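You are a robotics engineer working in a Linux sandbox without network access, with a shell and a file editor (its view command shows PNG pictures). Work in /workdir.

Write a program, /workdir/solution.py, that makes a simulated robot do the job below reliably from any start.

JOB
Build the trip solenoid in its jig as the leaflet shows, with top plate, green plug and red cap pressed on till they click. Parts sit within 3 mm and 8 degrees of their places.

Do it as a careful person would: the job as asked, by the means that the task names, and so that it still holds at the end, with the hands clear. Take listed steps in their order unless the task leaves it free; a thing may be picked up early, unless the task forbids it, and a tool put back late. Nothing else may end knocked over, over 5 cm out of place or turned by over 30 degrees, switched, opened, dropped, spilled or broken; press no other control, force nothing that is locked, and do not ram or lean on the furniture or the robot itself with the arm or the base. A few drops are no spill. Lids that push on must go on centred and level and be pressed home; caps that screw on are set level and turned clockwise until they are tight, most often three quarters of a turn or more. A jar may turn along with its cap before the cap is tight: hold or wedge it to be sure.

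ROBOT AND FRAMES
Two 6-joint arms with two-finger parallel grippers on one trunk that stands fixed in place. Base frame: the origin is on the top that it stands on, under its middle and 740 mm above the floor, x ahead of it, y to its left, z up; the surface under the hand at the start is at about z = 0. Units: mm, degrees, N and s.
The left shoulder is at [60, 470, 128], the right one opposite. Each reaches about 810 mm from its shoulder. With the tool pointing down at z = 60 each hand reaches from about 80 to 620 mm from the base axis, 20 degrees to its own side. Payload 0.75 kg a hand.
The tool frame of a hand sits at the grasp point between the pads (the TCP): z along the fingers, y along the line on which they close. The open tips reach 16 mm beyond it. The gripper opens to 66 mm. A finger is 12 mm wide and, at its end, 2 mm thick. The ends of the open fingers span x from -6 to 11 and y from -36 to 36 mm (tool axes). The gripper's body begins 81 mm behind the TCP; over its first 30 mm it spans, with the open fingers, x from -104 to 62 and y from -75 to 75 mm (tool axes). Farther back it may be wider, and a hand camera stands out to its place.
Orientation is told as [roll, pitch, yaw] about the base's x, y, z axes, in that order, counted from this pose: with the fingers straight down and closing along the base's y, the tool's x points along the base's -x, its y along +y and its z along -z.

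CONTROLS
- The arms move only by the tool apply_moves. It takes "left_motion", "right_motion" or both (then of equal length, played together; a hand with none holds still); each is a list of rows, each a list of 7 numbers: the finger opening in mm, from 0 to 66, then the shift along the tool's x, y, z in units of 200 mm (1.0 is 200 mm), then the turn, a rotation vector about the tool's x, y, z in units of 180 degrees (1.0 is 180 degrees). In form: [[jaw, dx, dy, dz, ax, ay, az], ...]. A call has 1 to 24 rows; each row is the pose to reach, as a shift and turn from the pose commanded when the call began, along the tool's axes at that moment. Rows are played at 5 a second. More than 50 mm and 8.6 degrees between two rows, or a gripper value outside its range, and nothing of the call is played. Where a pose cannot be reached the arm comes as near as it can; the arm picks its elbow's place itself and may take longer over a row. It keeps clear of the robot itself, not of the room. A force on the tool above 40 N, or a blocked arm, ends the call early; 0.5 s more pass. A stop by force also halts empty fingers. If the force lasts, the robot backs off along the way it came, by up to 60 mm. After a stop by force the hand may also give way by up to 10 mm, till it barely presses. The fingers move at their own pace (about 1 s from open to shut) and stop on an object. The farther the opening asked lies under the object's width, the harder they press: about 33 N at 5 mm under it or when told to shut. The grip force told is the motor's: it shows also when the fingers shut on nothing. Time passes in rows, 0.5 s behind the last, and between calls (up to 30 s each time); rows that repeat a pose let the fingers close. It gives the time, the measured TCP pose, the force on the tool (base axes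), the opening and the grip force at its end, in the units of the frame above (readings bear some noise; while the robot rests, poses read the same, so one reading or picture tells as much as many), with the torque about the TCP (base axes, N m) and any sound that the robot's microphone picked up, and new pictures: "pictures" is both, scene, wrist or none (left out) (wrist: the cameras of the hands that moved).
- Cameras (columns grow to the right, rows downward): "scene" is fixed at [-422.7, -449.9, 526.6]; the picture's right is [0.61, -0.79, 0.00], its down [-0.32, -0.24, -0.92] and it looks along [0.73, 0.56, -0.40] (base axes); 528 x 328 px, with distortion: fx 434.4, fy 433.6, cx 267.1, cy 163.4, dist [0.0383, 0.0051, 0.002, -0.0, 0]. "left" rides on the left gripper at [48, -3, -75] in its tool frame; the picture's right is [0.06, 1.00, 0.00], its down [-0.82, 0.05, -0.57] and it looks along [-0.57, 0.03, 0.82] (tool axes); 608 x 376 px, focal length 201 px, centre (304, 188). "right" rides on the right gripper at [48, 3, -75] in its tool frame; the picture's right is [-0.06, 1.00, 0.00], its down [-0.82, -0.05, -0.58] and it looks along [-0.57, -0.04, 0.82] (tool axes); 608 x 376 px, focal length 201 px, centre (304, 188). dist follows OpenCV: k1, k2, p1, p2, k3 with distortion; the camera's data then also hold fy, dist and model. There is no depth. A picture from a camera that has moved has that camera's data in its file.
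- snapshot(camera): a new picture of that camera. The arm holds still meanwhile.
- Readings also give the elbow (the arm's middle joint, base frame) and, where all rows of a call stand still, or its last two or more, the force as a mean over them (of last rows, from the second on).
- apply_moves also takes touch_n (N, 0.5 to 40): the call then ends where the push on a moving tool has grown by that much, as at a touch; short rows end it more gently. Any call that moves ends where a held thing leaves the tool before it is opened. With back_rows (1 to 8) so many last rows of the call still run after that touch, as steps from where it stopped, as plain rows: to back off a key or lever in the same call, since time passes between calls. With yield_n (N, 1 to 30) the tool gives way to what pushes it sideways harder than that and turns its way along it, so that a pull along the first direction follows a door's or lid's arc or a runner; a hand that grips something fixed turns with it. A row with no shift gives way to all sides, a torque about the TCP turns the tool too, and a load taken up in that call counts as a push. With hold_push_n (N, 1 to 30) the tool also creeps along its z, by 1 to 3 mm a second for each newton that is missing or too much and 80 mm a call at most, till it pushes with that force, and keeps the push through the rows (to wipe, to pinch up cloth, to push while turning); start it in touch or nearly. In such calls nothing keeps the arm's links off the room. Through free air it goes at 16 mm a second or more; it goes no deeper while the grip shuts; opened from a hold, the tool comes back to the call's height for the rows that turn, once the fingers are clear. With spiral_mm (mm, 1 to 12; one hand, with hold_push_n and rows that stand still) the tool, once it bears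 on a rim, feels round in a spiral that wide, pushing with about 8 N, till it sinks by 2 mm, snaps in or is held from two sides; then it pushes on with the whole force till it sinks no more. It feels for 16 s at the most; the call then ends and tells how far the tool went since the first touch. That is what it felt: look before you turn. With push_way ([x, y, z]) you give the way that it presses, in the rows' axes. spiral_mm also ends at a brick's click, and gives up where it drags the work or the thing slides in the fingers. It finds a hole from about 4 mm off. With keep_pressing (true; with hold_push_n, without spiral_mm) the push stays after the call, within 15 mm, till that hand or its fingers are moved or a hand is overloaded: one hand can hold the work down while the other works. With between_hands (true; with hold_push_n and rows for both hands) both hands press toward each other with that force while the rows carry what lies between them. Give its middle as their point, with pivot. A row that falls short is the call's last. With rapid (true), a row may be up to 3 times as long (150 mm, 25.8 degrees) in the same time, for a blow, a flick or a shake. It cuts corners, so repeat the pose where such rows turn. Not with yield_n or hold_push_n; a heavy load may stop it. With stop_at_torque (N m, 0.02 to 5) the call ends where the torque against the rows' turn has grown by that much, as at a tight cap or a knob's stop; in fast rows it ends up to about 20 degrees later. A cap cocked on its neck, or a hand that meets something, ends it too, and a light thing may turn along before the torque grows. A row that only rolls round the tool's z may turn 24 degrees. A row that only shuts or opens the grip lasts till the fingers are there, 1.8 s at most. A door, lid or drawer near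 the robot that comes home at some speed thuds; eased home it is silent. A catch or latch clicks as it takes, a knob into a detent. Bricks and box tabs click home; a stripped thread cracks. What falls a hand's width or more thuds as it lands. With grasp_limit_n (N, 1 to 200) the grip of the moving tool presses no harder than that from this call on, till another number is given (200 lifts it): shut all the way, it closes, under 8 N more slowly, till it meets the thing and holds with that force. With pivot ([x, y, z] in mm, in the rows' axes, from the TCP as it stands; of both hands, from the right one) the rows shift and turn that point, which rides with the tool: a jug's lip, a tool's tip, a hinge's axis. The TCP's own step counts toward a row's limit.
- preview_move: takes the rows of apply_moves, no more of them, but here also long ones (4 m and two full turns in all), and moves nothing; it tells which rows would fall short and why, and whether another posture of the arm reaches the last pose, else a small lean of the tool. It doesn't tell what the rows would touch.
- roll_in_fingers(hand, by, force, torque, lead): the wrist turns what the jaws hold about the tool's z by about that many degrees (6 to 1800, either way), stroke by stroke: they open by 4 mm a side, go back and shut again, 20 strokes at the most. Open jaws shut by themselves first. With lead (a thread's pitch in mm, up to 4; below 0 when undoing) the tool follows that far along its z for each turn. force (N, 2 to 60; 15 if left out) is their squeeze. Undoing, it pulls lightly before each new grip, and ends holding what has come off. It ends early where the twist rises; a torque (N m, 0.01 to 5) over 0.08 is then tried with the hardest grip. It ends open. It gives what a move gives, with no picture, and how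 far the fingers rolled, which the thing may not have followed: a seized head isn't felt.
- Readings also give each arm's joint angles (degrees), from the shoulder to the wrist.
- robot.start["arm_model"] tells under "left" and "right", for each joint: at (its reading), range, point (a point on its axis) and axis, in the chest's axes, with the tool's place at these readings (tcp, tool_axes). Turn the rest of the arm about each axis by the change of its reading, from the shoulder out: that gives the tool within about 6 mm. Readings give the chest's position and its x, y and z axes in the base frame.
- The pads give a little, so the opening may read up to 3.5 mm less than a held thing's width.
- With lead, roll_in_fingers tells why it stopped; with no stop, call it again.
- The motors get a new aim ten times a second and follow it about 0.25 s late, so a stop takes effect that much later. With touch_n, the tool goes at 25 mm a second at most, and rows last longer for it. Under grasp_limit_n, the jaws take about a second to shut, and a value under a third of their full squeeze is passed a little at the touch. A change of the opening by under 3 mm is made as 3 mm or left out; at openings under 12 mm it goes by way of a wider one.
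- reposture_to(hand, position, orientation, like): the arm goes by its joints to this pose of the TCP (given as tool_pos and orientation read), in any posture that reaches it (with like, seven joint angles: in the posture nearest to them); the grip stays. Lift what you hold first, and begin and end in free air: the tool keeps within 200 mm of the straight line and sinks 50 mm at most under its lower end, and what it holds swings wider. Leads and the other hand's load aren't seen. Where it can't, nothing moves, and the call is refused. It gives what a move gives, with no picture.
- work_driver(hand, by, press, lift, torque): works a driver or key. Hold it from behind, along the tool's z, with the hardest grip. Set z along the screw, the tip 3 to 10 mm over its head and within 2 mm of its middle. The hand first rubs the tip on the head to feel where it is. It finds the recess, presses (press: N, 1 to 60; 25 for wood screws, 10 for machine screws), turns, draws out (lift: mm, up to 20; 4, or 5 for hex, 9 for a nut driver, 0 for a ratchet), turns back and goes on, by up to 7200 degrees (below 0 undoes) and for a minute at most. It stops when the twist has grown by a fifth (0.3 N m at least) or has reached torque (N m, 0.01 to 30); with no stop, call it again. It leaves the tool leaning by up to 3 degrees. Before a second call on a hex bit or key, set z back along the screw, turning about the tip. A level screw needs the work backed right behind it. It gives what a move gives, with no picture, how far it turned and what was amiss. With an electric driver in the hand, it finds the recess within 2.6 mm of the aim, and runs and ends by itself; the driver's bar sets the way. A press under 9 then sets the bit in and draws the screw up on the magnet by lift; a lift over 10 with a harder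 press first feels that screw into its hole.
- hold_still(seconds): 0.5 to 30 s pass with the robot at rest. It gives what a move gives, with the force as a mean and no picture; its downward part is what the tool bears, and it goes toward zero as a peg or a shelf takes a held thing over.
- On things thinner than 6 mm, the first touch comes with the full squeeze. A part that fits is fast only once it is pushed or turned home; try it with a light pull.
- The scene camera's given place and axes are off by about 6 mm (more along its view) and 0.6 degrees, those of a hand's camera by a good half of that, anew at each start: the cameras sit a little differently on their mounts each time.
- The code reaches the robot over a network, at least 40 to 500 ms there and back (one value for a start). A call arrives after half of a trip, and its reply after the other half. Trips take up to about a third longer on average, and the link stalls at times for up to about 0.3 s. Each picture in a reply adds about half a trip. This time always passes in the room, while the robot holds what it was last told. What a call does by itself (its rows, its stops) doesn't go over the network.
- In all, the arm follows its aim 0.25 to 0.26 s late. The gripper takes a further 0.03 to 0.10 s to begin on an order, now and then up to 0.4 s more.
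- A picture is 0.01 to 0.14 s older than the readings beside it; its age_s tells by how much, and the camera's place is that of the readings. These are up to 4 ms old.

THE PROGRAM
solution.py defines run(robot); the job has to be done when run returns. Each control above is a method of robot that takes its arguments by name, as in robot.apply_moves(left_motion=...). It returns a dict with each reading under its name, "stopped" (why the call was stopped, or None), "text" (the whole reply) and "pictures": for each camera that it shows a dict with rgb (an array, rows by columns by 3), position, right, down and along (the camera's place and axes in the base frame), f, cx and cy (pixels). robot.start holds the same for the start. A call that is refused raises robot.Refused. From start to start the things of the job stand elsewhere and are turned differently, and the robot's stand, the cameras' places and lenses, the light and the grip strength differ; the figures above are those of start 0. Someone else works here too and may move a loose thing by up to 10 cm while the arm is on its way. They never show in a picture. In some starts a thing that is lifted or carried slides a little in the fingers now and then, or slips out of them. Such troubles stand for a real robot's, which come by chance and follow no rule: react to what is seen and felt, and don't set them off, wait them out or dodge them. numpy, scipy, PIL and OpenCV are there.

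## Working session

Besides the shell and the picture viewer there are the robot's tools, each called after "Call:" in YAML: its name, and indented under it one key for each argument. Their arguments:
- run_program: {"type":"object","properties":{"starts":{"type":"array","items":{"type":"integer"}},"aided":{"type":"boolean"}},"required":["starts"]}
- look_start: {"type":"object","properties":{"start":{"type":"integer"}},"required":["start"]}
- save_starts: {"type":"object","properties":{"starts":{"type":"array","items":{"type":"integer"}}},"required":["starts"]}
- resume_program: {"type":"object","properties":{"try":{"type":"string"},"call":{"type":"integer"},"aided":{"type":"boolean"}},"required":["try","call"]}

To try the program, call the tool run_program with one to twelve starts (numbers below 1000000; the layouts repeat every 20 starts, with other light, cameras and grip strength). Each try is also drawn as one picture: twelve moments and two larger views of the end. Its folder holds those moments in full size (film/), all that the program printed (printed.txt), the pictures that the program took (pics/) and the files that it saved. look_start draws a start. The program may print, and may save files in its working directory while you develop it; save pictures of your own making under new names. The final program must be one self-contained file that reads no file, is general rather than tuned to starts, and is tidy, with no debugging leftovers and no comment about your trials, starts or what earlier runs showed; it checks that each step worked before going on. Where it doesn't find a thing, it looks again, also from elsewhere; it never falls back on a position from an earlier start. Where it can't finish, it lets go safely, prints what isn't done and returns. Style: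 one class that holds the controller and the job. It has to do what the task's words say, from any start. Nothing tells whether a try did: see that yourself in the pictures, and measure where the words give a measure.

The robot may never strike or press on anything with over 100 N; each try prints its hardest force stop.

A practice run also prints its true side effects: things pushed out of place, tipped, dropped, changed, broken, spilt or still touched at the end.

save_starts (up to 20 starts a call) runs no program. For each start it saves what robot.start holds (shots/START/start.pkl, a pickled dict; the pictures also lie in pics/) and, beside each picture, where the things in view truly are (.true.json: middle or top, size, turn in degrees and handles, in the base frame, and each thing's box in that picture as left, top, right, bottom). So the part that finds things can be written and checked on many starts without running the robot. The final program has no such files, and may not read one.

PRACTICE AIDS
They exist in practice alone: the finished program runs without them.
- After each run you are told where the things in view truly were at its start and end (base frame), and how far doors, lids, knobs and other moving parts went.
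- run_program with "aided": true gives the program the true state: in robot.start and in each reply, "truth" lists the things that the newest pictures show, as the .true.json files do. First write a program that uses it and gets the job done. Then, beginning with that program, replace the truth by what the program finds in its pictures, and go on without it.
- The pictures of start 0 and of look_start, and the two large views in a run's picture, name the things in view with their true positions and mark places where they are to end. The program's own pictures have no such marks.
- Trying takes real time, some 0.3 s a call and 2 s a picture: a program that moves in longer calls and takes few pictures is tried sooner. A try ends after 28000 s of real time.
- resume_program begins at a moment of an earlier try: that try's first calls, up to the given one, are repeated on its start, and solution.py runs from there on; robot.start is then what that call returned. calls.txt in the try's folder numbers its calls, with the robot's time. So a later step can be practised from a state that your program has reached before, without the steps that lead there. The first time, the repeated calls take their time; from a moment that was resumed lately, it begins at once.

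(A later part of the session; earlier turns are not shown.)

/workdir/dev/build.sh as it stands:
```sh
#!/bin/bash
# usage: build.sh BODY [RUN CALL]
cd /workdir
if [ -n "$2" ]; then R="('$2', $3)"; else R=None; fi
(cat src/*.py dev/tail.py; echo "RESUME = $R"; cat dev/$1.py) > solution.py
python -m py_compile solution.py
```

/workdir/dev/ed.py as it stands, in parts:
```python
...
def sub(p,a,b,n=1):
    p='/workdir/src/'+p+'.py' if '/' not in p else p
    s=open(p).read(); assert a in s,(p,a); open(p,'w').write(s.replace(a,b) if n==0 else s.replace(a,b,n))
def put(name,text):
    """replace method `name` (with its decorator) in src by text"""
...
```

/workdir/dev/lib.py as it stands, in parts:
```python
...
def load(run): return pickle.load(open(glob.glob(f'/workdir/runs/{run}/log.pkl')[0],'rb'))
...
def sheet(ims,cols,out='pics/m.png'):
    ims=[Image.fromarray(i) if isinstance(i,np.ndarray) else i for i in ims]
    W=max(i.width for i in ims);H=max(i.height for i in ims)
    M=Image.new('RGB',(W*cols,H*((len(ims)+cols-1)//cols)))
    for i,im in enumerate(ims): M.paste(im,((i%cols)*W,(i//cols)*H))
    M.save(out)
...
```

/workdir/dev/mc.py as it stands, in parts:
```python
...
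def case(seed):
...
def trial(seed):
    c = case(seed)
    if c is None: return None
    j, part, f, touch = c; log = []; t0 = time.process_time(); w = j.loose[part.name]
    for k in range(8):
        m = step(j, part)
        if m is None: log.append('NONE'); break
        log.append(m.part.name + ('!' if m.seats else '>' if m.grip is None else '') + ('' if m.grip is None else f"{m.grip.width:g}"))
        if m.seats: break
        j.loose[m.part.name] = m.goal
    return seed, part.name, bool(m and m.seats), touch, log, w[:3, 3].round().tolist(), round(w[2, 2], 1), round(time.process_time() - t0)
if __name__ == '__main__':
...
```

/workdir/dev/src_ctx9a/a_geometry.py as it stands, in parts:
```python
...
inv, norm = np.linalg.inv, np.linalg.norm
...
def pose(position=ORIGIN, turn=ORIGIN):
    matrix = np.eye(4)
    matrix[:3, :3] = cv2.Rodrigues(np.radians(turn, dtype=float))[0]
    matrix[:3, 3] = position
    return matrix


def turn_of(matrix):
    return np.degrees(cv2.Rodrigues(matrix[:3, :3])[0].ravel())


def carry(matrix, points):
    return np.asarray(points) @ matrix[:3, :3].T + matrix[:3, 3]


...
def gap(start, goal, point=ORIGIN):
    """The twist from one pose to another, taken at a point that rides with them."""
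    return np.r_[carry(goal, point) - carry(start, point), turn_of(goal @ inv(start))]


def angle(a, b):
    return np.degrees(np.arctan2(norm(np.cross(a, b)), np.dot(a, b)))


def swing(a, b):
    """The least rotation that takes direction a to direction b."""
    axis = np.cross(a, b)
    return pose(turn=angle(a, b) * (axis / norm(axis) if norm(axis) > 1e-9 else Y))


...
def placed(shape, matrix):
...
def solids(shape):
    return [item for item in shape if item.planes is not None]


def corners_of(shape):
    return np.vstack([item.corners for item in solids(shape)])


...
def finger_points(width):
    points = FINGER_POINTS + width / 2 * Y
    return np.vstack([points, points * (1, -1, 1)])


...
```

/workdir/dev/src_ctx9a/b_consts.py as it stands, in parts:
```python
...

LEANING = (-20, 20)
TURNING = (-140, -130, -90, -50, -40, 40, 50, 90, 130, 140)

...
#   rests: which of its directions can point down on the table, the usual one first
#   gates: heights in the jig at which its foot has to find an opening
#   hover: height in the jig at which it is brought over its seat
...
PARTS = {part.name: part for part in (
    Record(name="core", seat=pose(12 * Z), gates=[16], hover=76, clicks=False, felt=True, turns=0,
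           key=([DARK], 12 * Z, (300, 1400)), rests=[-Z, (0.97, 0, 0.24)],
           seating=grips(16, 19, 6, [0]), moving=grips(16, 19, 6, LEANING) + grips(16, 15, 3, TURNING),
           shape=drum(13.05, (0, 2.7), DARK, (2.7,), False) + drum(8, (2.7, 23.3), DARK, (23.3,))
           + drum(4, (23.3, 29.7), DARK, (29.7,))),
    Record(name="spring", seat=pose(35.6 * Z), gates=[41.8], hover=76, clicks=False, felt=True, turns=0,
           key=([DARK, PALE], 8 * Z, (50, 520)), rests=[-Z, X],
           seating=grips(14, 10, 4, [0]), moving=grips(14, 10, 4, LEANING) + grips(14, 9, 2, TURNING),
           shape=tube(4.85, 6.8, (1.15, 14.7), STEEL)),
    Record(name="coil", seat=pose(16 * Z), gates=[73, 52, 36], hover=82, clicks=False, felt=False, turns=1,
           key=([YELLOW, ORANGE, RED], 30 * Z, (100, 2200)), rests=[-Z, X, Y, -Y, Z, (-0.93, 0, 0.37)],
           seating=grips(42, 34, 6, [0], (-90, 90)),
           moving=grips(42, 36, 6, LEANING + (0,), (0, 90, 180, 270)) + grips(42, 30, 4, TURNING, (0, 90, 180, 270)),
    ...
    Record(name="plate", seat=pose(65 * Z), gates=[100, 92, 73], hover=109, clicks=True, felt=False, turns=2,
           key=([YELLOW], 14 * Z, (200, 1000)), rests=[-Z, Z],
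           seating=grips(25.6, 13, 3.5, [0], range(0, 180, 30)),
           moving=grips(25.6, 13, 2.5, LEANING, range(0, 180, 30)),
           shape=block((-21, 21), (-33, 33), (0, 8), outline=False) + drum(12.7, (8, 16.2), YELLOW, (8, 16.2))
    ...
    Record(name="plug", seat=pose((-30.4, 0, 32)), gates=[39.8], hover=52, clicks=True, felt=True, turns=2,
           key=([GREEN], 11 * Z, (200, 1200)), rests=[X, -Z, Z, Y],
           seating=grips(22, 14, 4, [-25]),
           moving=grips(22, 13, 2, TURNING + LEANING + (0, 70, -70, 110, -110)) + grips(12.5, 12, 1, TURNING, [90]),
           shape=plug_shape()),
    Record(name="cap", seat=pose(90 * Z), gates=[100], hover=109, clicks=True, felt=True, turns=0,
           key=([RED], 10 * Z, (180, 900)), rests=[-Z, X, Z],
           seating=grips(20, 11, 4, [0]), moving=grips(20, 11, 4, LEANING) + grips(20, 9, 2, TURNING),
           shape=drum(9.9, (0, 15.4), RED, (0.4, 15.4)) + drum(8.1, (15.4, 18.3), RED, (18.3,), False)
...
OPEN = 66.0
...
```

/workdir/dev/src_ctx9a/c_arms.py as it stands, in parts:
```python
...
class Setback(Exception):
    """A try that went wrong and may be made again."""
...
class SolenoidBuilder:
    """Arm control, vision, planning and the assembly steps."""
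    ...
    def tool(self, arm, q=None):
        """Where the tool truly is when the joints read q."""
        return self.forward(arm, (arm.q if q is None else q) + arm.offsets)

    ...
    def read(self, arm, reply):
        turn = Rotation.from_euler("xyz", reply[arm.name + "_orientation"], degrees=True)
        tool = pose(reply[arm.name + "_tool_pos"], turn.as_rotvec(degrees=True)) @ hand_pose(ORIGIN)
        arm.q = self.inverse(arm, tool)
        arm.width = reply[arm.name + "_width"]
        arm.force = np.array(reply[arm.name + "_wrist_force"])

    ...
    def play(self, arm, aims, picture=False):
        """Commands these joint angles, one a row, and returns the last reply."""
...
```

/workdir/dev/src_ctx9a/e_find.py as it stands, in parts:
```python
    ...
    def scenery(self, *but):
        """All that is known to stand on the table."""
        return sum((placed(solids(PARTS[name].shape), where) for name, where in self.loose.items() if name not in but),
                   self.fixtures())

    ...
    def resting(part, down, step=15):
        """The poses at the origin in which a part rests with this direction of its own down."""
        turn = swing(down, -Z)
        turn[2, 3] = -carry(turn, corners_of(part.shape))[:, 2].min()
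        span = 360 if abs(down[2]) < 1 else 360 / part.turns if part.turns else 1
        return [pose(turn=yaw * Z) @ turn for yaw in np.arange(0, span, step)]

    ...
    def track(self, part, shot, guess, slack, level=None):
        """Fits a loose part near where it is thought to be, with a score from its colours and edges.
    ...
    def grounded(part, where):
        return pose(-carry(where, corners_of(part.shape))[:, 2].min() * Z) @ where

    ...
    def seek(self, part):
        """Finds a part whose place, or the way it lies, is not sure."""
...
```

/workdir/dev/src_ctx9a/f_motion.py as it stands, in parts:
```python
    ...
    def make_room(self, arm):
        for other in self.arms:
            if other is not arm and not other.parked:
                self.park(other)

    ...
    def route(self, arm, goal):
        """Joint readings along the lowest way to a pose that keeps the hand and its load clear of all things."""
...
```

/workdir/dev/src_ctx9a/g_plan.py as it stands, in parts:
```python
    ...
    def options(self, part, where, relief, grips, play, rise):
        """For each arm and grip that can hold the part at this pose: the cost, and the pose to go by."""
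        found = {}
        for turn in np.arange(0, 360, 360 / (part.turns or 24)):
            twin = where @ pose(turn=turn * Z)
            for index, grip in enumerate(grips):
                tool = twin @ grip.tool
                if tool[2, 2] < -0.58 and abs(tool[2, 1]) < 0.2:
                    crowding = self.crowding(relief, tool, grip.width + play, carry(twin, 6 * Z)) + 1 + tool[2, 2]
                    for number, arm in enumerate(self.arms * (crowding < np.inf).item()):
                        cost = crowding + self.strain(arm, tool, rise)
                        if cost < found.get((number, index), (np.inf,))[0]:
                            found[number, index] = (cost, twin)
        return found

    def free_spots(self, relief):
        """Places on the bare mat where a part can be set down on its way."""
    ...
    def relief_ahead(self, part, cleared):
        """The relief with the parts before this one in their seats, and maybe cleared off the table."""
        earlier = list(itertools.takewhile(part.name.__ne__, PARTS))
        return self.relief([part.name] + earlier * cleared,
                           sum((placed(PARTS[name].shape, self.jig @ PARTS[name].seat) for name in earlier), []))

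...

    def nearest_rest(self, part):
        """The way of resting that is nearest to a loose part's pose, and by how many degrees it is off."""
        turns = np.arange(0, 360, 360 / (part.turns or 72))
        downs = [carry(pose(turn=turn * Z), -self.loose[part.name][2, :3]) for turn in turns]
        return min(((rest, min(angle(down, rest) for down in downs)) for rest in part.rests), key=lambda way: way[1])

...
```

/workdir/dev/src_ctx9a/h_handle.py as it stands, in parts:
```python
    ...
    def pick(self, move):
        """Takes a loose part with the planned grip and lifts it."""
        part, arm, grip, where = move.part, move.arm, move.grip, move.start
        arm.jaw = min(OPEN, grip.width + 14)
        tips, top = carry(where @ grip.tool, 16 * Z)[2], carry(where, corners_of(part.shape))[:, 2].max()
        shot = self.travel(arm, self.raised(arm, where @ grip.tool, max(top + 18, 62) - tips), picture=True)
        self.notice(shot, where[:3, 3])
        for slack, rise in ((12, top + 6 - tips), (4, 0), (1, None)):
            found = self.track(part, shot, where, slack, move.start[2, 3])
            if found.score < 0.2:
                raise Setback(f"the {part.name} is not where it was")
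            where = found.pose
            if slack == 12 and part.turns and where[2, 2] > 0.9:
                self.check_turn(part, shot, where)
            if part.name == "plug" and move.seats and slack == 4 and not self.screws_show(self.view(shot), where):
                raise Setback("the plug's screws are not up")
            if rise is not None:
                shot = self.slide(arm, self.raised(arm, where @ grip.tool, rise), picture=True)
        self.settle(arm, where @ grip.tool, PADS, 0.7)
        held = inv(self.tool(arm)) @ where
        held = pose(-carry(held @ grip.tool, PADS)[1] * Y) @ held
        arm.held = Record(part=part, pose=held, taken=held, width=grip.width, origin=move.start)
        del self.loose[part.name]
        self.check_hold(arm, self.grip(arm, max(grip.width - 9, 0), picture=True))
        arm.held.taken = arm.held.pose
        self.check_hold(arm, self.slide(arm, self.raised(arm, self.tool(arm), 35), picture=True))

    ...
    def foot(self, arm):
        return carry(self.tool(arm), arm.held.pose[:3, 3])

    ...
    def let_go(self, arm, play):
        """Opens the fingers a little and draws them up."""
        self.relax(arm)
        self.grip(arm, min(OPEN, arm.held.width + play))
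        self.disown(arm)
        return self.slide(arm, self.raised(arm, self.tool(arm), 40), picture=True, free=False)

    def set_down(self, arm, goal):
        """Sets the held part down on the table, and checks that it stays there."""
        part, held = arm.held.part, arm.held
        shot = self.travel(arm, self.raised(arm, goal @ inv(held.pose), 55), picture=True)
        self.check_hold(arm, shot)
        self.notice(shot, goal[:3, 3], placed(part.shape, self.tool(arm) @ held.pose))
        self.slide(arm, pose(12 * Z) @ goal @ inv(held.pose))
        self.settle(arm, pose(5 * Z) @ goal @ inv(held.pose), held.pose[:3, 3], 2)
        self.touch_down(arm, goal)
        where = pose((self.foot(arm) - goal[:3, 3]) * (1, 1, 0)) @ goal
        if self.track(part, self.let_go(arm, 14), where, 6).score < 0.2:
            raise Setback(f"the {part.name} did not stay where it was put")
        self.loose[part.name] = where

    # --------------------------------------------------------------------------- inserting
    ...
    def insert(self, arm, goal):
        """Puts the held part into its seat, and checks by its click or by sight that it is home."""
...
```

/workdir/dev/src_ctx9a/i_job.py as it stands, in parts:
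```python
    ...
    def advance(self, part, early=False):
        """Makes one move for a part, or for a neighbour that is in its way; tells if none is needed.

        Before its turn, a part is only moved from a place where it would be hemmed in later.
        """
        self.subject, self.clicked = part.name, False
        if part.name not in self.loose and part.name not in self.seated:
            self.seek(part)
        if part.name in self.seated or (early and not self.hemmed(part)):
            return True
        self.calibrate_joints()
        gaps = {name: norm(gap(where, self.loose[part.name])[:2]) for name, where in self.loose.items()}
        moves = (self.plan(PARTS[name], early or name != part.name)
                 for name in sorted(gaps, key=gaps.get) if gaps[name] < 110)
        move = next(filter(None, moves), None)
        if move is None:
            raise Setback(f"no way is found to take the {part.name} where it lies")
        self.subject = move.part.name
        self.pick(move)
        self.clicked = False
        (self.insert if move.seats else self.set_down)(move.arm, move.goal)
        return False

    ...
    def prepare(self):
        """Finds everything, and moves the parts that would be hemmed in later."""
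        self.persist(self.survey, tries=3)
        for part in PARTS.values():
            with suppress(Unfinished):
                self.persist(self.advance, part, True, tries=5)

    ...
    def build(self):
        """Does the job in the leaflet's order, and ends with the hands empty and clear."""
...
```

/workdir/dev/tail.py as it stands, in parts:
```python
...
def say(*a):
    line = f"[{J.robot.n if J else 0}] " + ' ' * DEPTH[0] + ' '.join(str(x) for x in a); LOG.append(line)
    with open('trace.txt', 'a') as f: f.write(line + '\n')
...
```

```bash
cd /workdir && cat dev/ed.py && export OMP_NUM_THREADS=1 OPENBLAS_NUM_THREADS=1 && time P=2 python dev/mc.py "range(300)" | tail -3 && cp dev/mc.pkl dev/mc0.pkl && python - <<'E'
import pickle,collections
R=pickle.load(open('dev/mc0.pkl','rb'))
C=collections.defaultdict(lambda:[0,0,0,0])
for r in R:
    c=C[r[1],r[6]+0.]; c[0]+=1; c[1]+=not r[2]; c[2]+=r[3]; c[3]+=r[3] and not r[2]
for k in sorted(C): print(k[0],k[1],C[k])
E
```

```text
import re
def sub(p,a,b,n=1):
    p='/workdir/src/'+p+'.py' if '/' not in p else p
    s=open(p).read(); assert a in s,(p,a); open(p,'w').write(s.replace(a,b) if n==0 else s.replace(a,b,n))
def put(name,text):
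    """replace method `name` (with its decorator) in src by text"""
    import glob
    for p in glob.glob('/workdir/src/*.py'):
        s=open(p).read()
        m=re.search(r'(    @staticmethod\n)?    def %s\(.*?(?=\n    @|\n    def |\n    # -|\n\ndef |\Z)'%name,s,re.S)
        if m:
            open(p,'w').write(s[:m.start()]+(text.strip('\n')+'\n' if text else '')+s[m.end()+(0 if text else 1):]); return
    raise KeyError(name)
296 plate False False ['cap20', 'NONE'] [355.0, -97.0, 16.0] -1.0 2
298 cases 64 fail; touching 35 14 moves 1.94 cpu 1.2
[0, 2, 5, 15, 16, 23, 27, 28, 35, 39, 40, 41, 44, 51, 64, 69, 71, 72, 75, 76, 79, 81, 82, 87, 89, 93, 98, 100, 101, 107, 108, 118, 136, 137, 141, 147, 158, 159, 167, 171, 178, 184, 191, 196, 207, 212, 216, 218, 221, 222, 229, 230, 231, 246, 254, 268, 272, 273, 276, 283, 285, 289, 291, 296]
cap 0.0 [41, 0, 0, 0]
cap 1.0 [9, 0, 0, 0]
coil 0.0 [12, 0, 1, 0]
coil 1.0 [25, 0, 4, 0]
core -0.2 [36, 36, 3, 3]
core 1.0 [13, 0, 1, 0]
plate -1.0 [14, 14, 1, 1]
plate 1.0 [32, 0, 6, 0]
plug 0.0 [33, 5, 5, 4]
plug 1.0 [10, 0, 0, 0]
plunger 0.0 [29, 3, 3, 1]
plunger 1.0 [9, 0, 4, 0]
spring 0.0 [28, 5, 5, 4]
spring 1.0 [7, 1, 2, 1]
real	2m54.727s
user	5m33.771s
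sys	0m11.250s
```

```bash
cd /workdir && python - <<'E'
import sys; sys.path.insert(0,'dev')
from ed import *
sub('b_consts','''LEANING = (-20, 20)
''','''def endwise(length, z, depth, pitches=(0,)):
    """Tool poses that take a lying part by its two ends, with the middle between these at z."""
    return [Record(width=length, tool=pose(z * Z, 90 * X) @ pose(turn=yaw * Z) @ grip.tool)
            for yaw in (0, 180) for grip in grips(length, 0, depth, pitches)]


LEANING = (-20, 20)
''')
sub('b_consts','''#   gates: heights''','''#   tipping: directions that it may be set down on, since it then falls onto its foot
#   gates: heights''')
sub('b_consts','''rests=[-Z, (0.97, 0, 0.24)],
           seating=grips(16, 19, 6, [0]), moving=grips(16, 19, 6, LEANING) + grips(16, 15, 3, TURNING),''','''rests=[-Z, (0.97, 0, 0.24)], tipping=[(0.31, 0, -0.95)],
           seating=grips(16, 19, 6, [0]),
           moving=grips(16, 19, 6, LEANING) + grips(16, 15, 3, TURNING + (-60, 60)) + endwise(29.7, 14.8, 2),''')
sub('b_consts','''rests=[-Z, X],
           seating=grips(14, 10, 4, [0]), moving=grips(14, 10, 4, LEANING) + grips(14, 9, 2, TURNING),''','''rests=[-Z, X], tipping=[],
           seating=grips(14, 10, 4, [0]),
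           moving=grips(14, 10, 4, LEANING) + grips(14, 9, 2, TURNING) + endwise(15.8, 7.9, 2),''')
sub('b_consts','''(-0.93, 0, 0.37)],
''','''(-0.93, 0, 0.37)], tipping=[],
''')
sub('b_consts','''rests=[-Z, X],
           seating=grips(10, 40, 8, [0]), moving=grips(10, 40, 8, LEANING) + grips(16, 14, 3, TURNING),''','''rests=[-Z, X], tipping=[],
           seating=grips(10, 40, 8, [0]),
           moving=grips(10, 40, 8, LEANING) + grips(16, 14, 3, TURNING) + endwise(48.2, 24.1, 3),''')
sub('b_consts','''rests=[-Z, Z],
           seating=grips(25.6, 13, 3.5, [0], range(0, 180, 30)),
           moving=grips(25.6, 13, 2.5, LEANING, range(0, 180, 30)),''','''rests=[-Z, Z], tipping=[(0, 0.98, -0.2)],
           seating=grips(25.6, 13, 3.5, [0], range(0, 180, 30)),
           moving=grips(25.6, 13, 2.5, LEANING, range(0, 180, 30)) + grips(42, 4, 5, (-130, 130, 180), [90]),''')
sub('b_consts','''rests=[X, -Z, Z, Y],
           seating=grips(22, 14, 4, [-25]),
           moving=grips(22, 13, 2, TURNING + LEANING + (0, 70, -70, 110, -110)) + grips(12.5, 12, 1, TURNING, [90]),''','''rests=[X, -Z, Z, Y], tipping=[],
           seating=grips(22, 14, 4, [-25]),
           moving=grips(22, 13, 2, TURNING + LEANING + (0, 70, -70, 110, -110)) + grips(12.5, 12, 1, TURNING, [90])
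           + endwise(22, 11, 2, (50, 70, 90, 110, 130)),''')
sub('b_consts','''rests=[-Z, X, Z],
           seating=grips(20, 11, 4, [0]), moving=grips(20, 11, 4, LEANING) + grips(20, 9, 2, TURNING),''','''rests=[-Z, X, Z], tipping=[],
           seating=grips(20, 11, 4, [0]),
           moving=grips(20, 11, 4, LEANING) + grips(20, 9, 2, TURNING) + endwise(18.3, 9.1, 4),''')
sub('g_plan','abs(tool[2, 1]) < 0.2:','abs(tool[2, 1]) < 0.25:')
put('nearest_rest','''
    @staticmethod
    def nearest_rest(part, where):
        """The way of resting that is nearest to a pose of a part, and by how many degrees it is off."""
        downs = [carry(pose(turn=turn * Z), -where[2, :3]) for turn in np.arange(0, 360, 360 / (part.turns or 72))]
        return min(((rest, min(angle(down, rest) for down in downs)) for rest in part.rests), key=lambda way: way[1])
''')
put('plan','''
    def plan(self, part, aside, play):
        """The next move for a loose part, if there is one: into its seat, or to where the next move is easier.

        With aside it is not put in yet; nor is a part that leans on something, till it is laid down properly.
        Play is how much wider than the part the fingers are to be opened.
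        """
        lowest, slant = self.nearest_rest(part, self.loose[part.name])
        aside = aside or bool(slant > 6)
        relief, grips = self.relief_ahead(part, cleared=False), part.seating + part.moving
        taking = self.options(part, self.loose[part.name], self.relief([part.name]), grips, play, 40)
        seating = self.options(part, self.jig @ part.seat, relief, part.seating, 8, part.hover + 4 - part.seat[2, 3])
        ends = [(key, cost, twin, True) for key, (cost, twin) in seating.items()]

        def cheapest(options, ends):
            ways = ((options[key][0] + cost, key, twin, seats) for key, cost, twin, seats in ends if key in options)
            return min(ways, key=lambda way: way[0], default=(np.inf,))

        if taking and (aside or cheapest(taking, ends)[0] > 5):
            rests = np.unique([-Z, lowest, X if lowest[2] > 0.9 and not part.tipping else lowest], axis=0)
            stages = [(self.options(part, pose(spot) @ rest, relief, grips, 14, 40), falls)
                      for downs, falls in ((rests, False), (part.tipping * (lowest[2] > 0).item(), True))
                      for spot in self.free_spots(relief) for down in downs for rest in self.resting(part, down, 30)]
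            stops = {}
            for stage, falls in stages * 3:
                further = 15 if falls else cheapest(stage, ends + list(stops.values()))[0] + 5
                for key, (cost, twin) in stage.items():
                    if cost + further < stops.get(key, (key, np.inf))[1]:
                        stops[key] = (key, cost + further, twin, False)
            ends = ends * (not aside) + list(stops.values())
        cost, *choice = cheapest(taking, ends)
        if not choice:
            return None
        key, goal, seats = choice
        return Record(part=part, arm=self.arms[key[0]], grip=grips[key[1]], play=play, start=taking[key][1],
                      goal=goal, seats=seats, cost=cost)

    def next_move(self, part, early):
        """The next move for a part or, if it cannot be taken, for a neighbour that is in its way."""
        gaps = {name: norm(gap(where, self.loose[part.name])[:2]) for name, where in self.loose.items()}
        moves = (self.plan(PARTS[name], early or name != part.name, play)
                 for name in sorted(gaps, key=gaps.get) if gaps[name] < 110 for play in (14, 7))
        return next(filter(None, moves), None)
'''.replace("(lowest[2] > 0).item()","int(lowest[2] > 0)"))
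E
export OMP_NUM_THREADS=1 OPENBLAS_NUM_THREADS=1; F=$(python -c "
import pickle; print([r[0] for r in pickle.load(open('dev/mc0.pkl','rb')) if not r[2]])"); time P=2 python dev/mc.py "$F" all
```

```text
0 core True False ['core16', 'core16', 'core16', 'core!16'] [390.0, -41.0, 13.0] -0.2 5
2 plug True True ['plug22', 'plug22', 'plug!22'] [193.0, 117.0, 6.0] 0.0 2
5 spring False True ['plunger10', 'NONE'] [465.0, -55.0, 7.0] 0.0 1
15 plate False False ['plate42', 'NONE'] [192.0, -160.0, 16.0] -1.0 2
16 plate False False ['plate42', 'NONE'] [383.0, -72.0, 16.0] -1.0 2
23 plate False True ['plate42', 'cap20', 'NONE'] [292.0, -154.0, 16.0] -1.0 3
27 core True False ['core16', 'core16', 'core!16'] [176.0, 31.0, 13.0] -0.2 3
28 core True False ['core29.7', 'core16', 'core16', 'core!16'] [335.0, -216.0, 13.0] -0.2 7
35 core True False ['core16', 'core16', 'core16', 'core!16'] [387.0, 153.0, 13.0] -0.2 6
39 plunger False True ['NONE'] [402.0, 8.0, 8.0] 0.0 0
40 core True False ['core16', 'core16', 'core!16'] [67.0, -234.0, 13.0] -0.2 4
41 core True False ['core16', 'core16', 'core!16'] [330.0, -242.0, 13.0] -0.2 4
44 spring False True ['plunger10', 'NONE'] [465.0, -22.0, 0.0] 1.0 1
51 plate False False ['plate42', 'NONE'] [202.0, -134.0, 16.0] -1.0 2
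64 core True False ['core16', 'core16', 'core16', 'core!16'] [248.0, -39.0, 13.0] -0.2 7
69 core True False ['core16', 'core16', 'core16', 'core!16'] [298.0, 161.0, 13.0] -0.2 8
71 core True False ['core29.7', 'core16', 'core16', 'core!16'] [159.0, 4.0, 13.0] -0.2 7
72 core True False ['core16', 'core16', 'core16', 'core!16'] [129.0, -61.0, 13.0] -0.2 7
75 core True False ['core16', 'core16', 'core!16'] [384.0, -240.0, 13.0] -0.2 4
76 spring True True ['spring15.8', 'spring14', 'spring!14'] [188.0, -150.0, 7.0] 0.0 2
79 core False False ['NONE'] [396.0, 151.0, 13.0] -0.2 0
81 core True False ['core29.7', 'core16', 'core16', 'core!16'] [334.0, 163.0, 13.0] -0.2 7
82 core True False ['core29.7', 'core16', 'core16', 'core!16'] [21.0, 115.0, 13.0] -0.2 6
87 core True False ['core16', 'core16', 'core!16'] [262.0, 53.0, 13.0] -0.2 4
89 spring True False ['spring15.8', 'spring14', 'spring!14'] [101.0, 293.0, 7.0] 0.0 2
93 core True False ['core16', 'core16', 'core16', 'core!16'] [151.0, -36.0, 13.0] -0.2 7
98 plate False False ['plate42', 'plate42', 'NONE'] [458.0, -390.0, 16.0] -1.0 3
100 core True False ['core29.7', 'core16', 'core16', 'core!16'] [192.0, 91.0, 13.0] -0.2 7
101 core True False ['core29.7', 'core16', 'core16', 'core!16'] [407.0, 48.0, 13.0] -0.2 7
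107 core True False ['core16', 'core16', 'core16', 'core!16'] [377.0, 158.0, 13.0] -0.2 6
108 core True False ['core16', 'core16', 'core!16'] [113.0, 78.0, 13.0] -0.2 4
118 plate False False ['plate42', 'NONE'] [184.0, -110.0, 16.0] -1.0 2
136 plug True True ['plug22', 'plug22', 'plug!22'] [319.0, 114.0, 6.0] 0.0 3
137 plate False False ['plate42', 'NONE'] [124.0, -52.0, 16.0] -1.0 2
141 plate False False ['plate42', 'NONE'] [140.0, -122.0, 16.0] -1.0 2
147 core True True ['core16', 'core16', 'core16', 'core!16'] [386.0, 122.0, 13.0] -0.2 7
158 spring False True ['plunger10', 'plunger10', 'plunger10', 'plunger10', 'plunger10', 'plunger10', 'plunger10', 'plunger10'] [360.0, 172.0, 7.0] 0.0 5
159 plate False False ['plate42', 'plug22', 'NONE'] [390.0, -68.0, 16.0] -1.0 4
167 core True False ['core16', 'core16', 'core!16'] [153.0, 54.0, 13.0] -0.2 4
171 core True True ['core16', 'core16', 'core16', 'core!16'] [189.0, 109.0, 13.0] -0.2 6
178 core True False ['core16', 'core16', 'core!16'] [99.0, -82.0, 13.0] -0.2 4
184 core True False ['core29.7', 'core16', 'core16', 'core!16'] [120.0, -27.0, 13.0] -0.2 7
191 core True True ['core16', 'core16', 'core16', 'core!16'] [360.0, 108.0, 13.0] -0.2 6
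196 core True False ['core16', 'core16', 'core16', 'core!16'] [203.0, 200.0, 13.0] -0.2 7
207 core True False ['core29.7', 'core16', 'core16', 'core!16'] [422.0, 105.0, 13.0] -0.2 6
212 core True False ['core29.7', 'core16', 'core16', 'core!16'] [111.0, 105.0, 13.0] -0.2 7
216 plate False False ['plate42', 'NONE'] [327.0, -180.0, 16.0] -1.0 2
218 plunger False False ['NONE'] [334.0, -75.0, 8.0] 0.0 0
221 core True False ['core16', 'core16', 'core16', 'core!16'] [81.0, 71.0, 13.0] -0.2 7
222 core True False ['core16', 'core16', 'core16', 'core!16'] [181.0, 286.0, 13.0] -0.2 7
229 plate False False ['plate42', 'NONE'] [361.0, -93.0, 16.0] -1.0 2
230 plug True False ['plug22', 'plug22', 'plug!22'] [89.0, -301.0, 6.0] 0.0 2
231 core True False ['core16', 'core16', 'core!16'] [325.0, 73.0, 13.0] -0.2 4
246 core True False ['core29.7', 'core16', 'core16', 'core!16'] [111.0, 54.0, 13.0] -0.2 6
254 plug True True ['plug22', 'plug22', 'plug!22'] [300.0, 80.0, 6.0] 0.0 2
268 spring False True ['coil42', 'NONE'] [468.0, -70.0, 7.0] 0.0 1
272 core True False ['core16', 'core16', 'core!16'] [402.0, 242.0, 13.0] -0.2 3
273 plug False True ['NONE'] [221.0, 126.0, 6.0] 0.0 0
276 plate False False ['plate42', 'plate42', 'NONE'] [360.0, -241.0, 16.0] -1.0 3
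283 plate False False ['plate42', 'plate42', 'NONE'] [124.0, 7.0, 16.0] -1.0 3
285 plunger False False ['NONE'] [60.0, 24.0, 8.0] 0.0 0
289 core True False ['core16', 'core16', 'core16', 'core!16'] [348.0, -267.0, 13.0] -0.2 7
291 core True False ['core29.7', 'core16', 'core16', 'core!16'] [344.0, 129.0, 13.0] -0.2 7
296 plate False False ['plate42', 'plate42', 'cap20', 'NONE'] [355.0, -97.0, 16.0] -1.0 4
64 cases 23 fail; touching 14 7 moves 3.61 cpu 4.1
[5, 15, 16, 23, 39, 44, 51, 79, 98, 118, 137, 141, 158, 159, 216, 218, 229, 268, 273, 276, 283, 285, 296]
real	2m15.833s
user	4m23.163s
sys	0m3.329s
```

```bash
cd /workdir && python - <<'E'
s=open('dev/mc.py').read()
s=s.replace("        j.loose[m.part.name] = m.goal\n","        j.loose[m.part.name] = m.goal if j.nearest_rest(m.part, m.goal)[1] < 6 else j.grounded(m.part, pose(m.goal[:3, 3]) @ swing(m.goal[:3, 2], Z) @ pose(turn=turn_of(m.goal)))\n")
open('dev/mc.py','w').write(s)
E
cat > dev/mc2.py <<'E'
from mc import *
ims=[]
for seed in eval(sys.argv[1]):
    j,part,f,touch=case(seed); c=carry(j.loose[part.name],corners_of(part.shape)).mean(0); S=2.0; im=np.full((300,300,3),255,'u1')
    px=lambda P:np.c_[150-(P[:,1]-c[1])*S,150-(P[:,0]-c[0])*S].round().astype('i4')
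    for it in sorted(solids(j.scenery(part.name)),key=lambda it:it.corners[:,2].max()):
        h=it.corners[:,2].max(); g=int(max(40,230-2.5*h)); cv2.fillConvexPoly(im,cv2.convexHull(px(it.corners)),(g,g,g)); cv2.polylines(im,[cv2.convexHull(px(it.corners))],True,(0,0,0))
    for it in solids(placed(part.shape,j.loose[part.name])): cv2.fillConvexPoly(im,cv2.convexHull(px(it.corners)),(255,0,0))
    m=j.plan_shove(part) if hasattr(j,'plan_shove') else None
    if m:
        t=m.start@m.grip.tool; a=carry(t,finger_points(0)); a=a[a[:,2]<a[:,2].min()+12]; cv2.fillConvexPoly(im,cv2.convexHull(px(a)),(0,0,255))
        p=px(np.array([c,c+(m.goal-m.start)[:3,3]])); cv2.arrowedLine(im,tuple(p[0].tolist()),tuple(p[1].tolist()),(0,160,0),2); cv2.putText(im,f"{m.cost:.1f} z{carry(t,16*Z)[2]:.0f} t{angle(t[:3,2],-Z):.0f}",(3,290),0,.5,(0,0,255))
    cv2.putText(im,f"{seed} {part.name} {c[:2].round()}",(3,14),0,.5,(0,0,255)); cv2.rectangle(im,(0,0),(299,299),(0,0,0)); ims.append(im)
sheet(ims,5)
E
cd dev; python mc2.py "[5, 39, 44, 79, 158, 218, 268, 273, 285]"
```

```text
(no output)
```

View /workdir/pics/m.png

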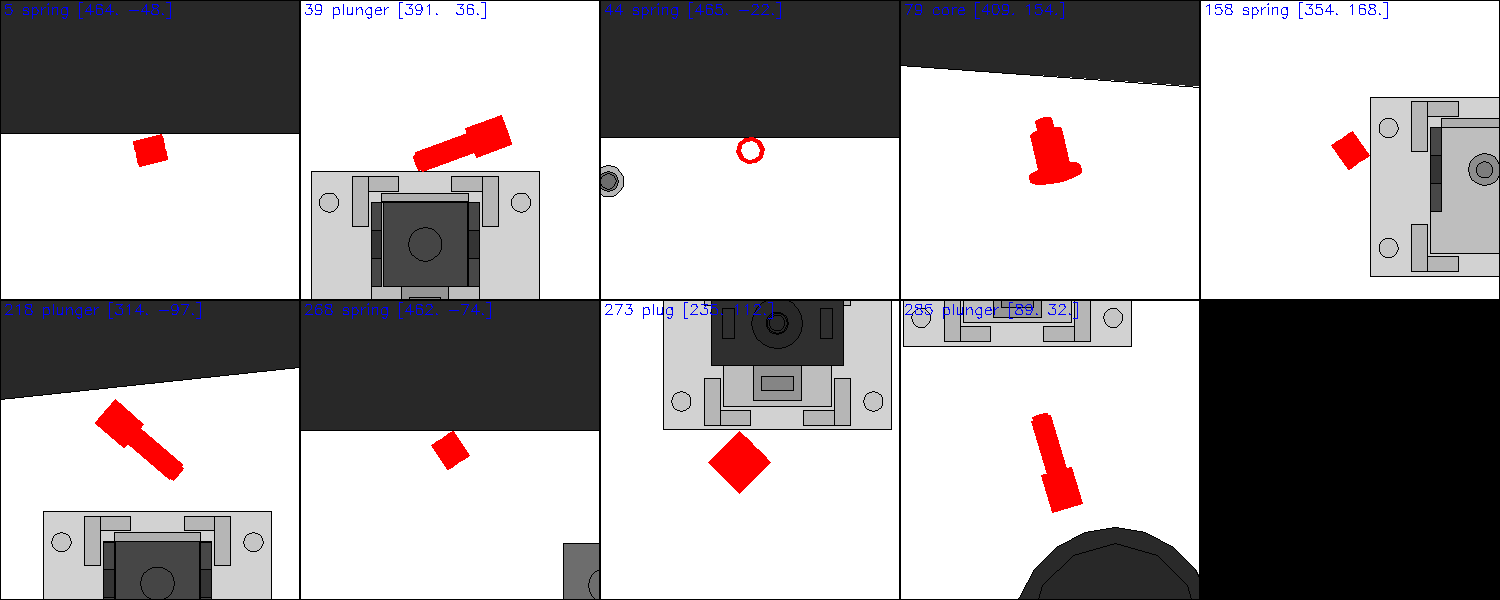

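```bash
cd /workdir && python - <<'E'
import sys; sys.path.insert(0,'dev')
from ed import *
sub('h_handle','arm.jaw = min(OPEN, grip.width + 14)','arm.jaw = min(OPEN, grip.width + move.play)')
sub('h_handle','''        if self.track(part, self.let_go(arm, 14), where, 6).score < 0.2:
            raise Setback(f"the {part.name} did not stay where it was put")
        self.loose[part.name] = where
''','''        shot = self.let_go(arm, 14)
        if self.nearest_rest(part, where)[1] < 6 and self.track(part, shot, where, 6).score > 0.2:
            self.loose[part.name] = where
''')
sub('h_handle','''"""Sets the held part down on the table, and checks that it stays there."""''','''"""Sets the held part down on the table. Unless it is seen to stay as it was put, it has to be sought."""''')
sub('i_job','''        self.subject, self.clicked = part.name, False
        if part.name not in self.loose and part.name not in self.seated:
            self.seek(part)
''','''        self.subject, self.clicked = part.name, False
        for name in dict.fromkeys([*self.lost, part.name]):
            if name not in self.loose and name not in self.seated:
                self.seek(PARTS[name])
''')
sub('i_job','''        gaps = {name: norm(gap(where, self.loose[part.name])[:2]) for name, where in self.loose.items()}
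        moves = (self.plan(PARTS[name], early or name != part.name)
                 for name in sorted(gaps, key=gaps.get) if gaps[name] < 110)
        move = next(filter(None, moves), None)
''','''        move = self.next_move(part, early)
''')
E
cat > dev/body_slip.py <<'E'
_travel = SolenoidBuilder.travel
DROP = []
def travel(self, arm, goal, picture=False):
    if arm.held and arm.held.part.name in DROP:
        DROP.remove(arm.held.part.name); self.make_room(arm); arm.parked = False
        path = self.route(arm, goal); k = min(int(RNG.integers(*ROWS)), len(path) - 1)
        aims = [q + arm.sag for q in path[:k + 2]]; real = self.robot.apply_moves; jaw = min(66, arm.held.width + 7)
        def spoilt(**kw):
            for row in kw[arm.name + '_motion'][-3:]: row[0] = jaw
            return real(**kw)
        self.robot.apply_moves = spoilt
        try: self.play(arm, aims)
        finally: del self.robot.apply_moves
        say('DROPPED', arm.held.part.name, k, len(path), self.foot(arm)); raise Setback(f'injected drop of the {arm.held.part.name}')
    return _travel(self, arm, goal, picture)
SolenoidBuilder.travel = travel
ROWS = (1, 6)
def body(j):
    global RNG
    RNG = np.random.default_rng(int(abs(j.robot.start['left_tool_pos'][0] * 1000 + j.robot.start['right_tool_pos'][1] * 10)))
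    j.prepare(); j.prepare = lambda: None
    DROP.extend(RNG.choice(list(PARTS), 4, replace=False).tolist()); print('drop', DROP)
    j.build()
E
dev/build.sh body_slip; cat dev/sum.sh
```

```text
#!/bin/bash
for r in /workdir/runs/$1_start*; do echo -n "${r##*_start}: "; awk '/THREAD/{printf "%s%s:%s ", substr($3,1,4), $4, $NF} /lean [0-9]/{f=$3} /heard: snap/{s=1} /let_go/{if(s) printf "<%s@%s> ", $3, f; s=0; f=""} /advance SETBACK/{printf "!SB "}' $r/trace.txt | cut -c1-230; echo; done | grep -v '^$'
```

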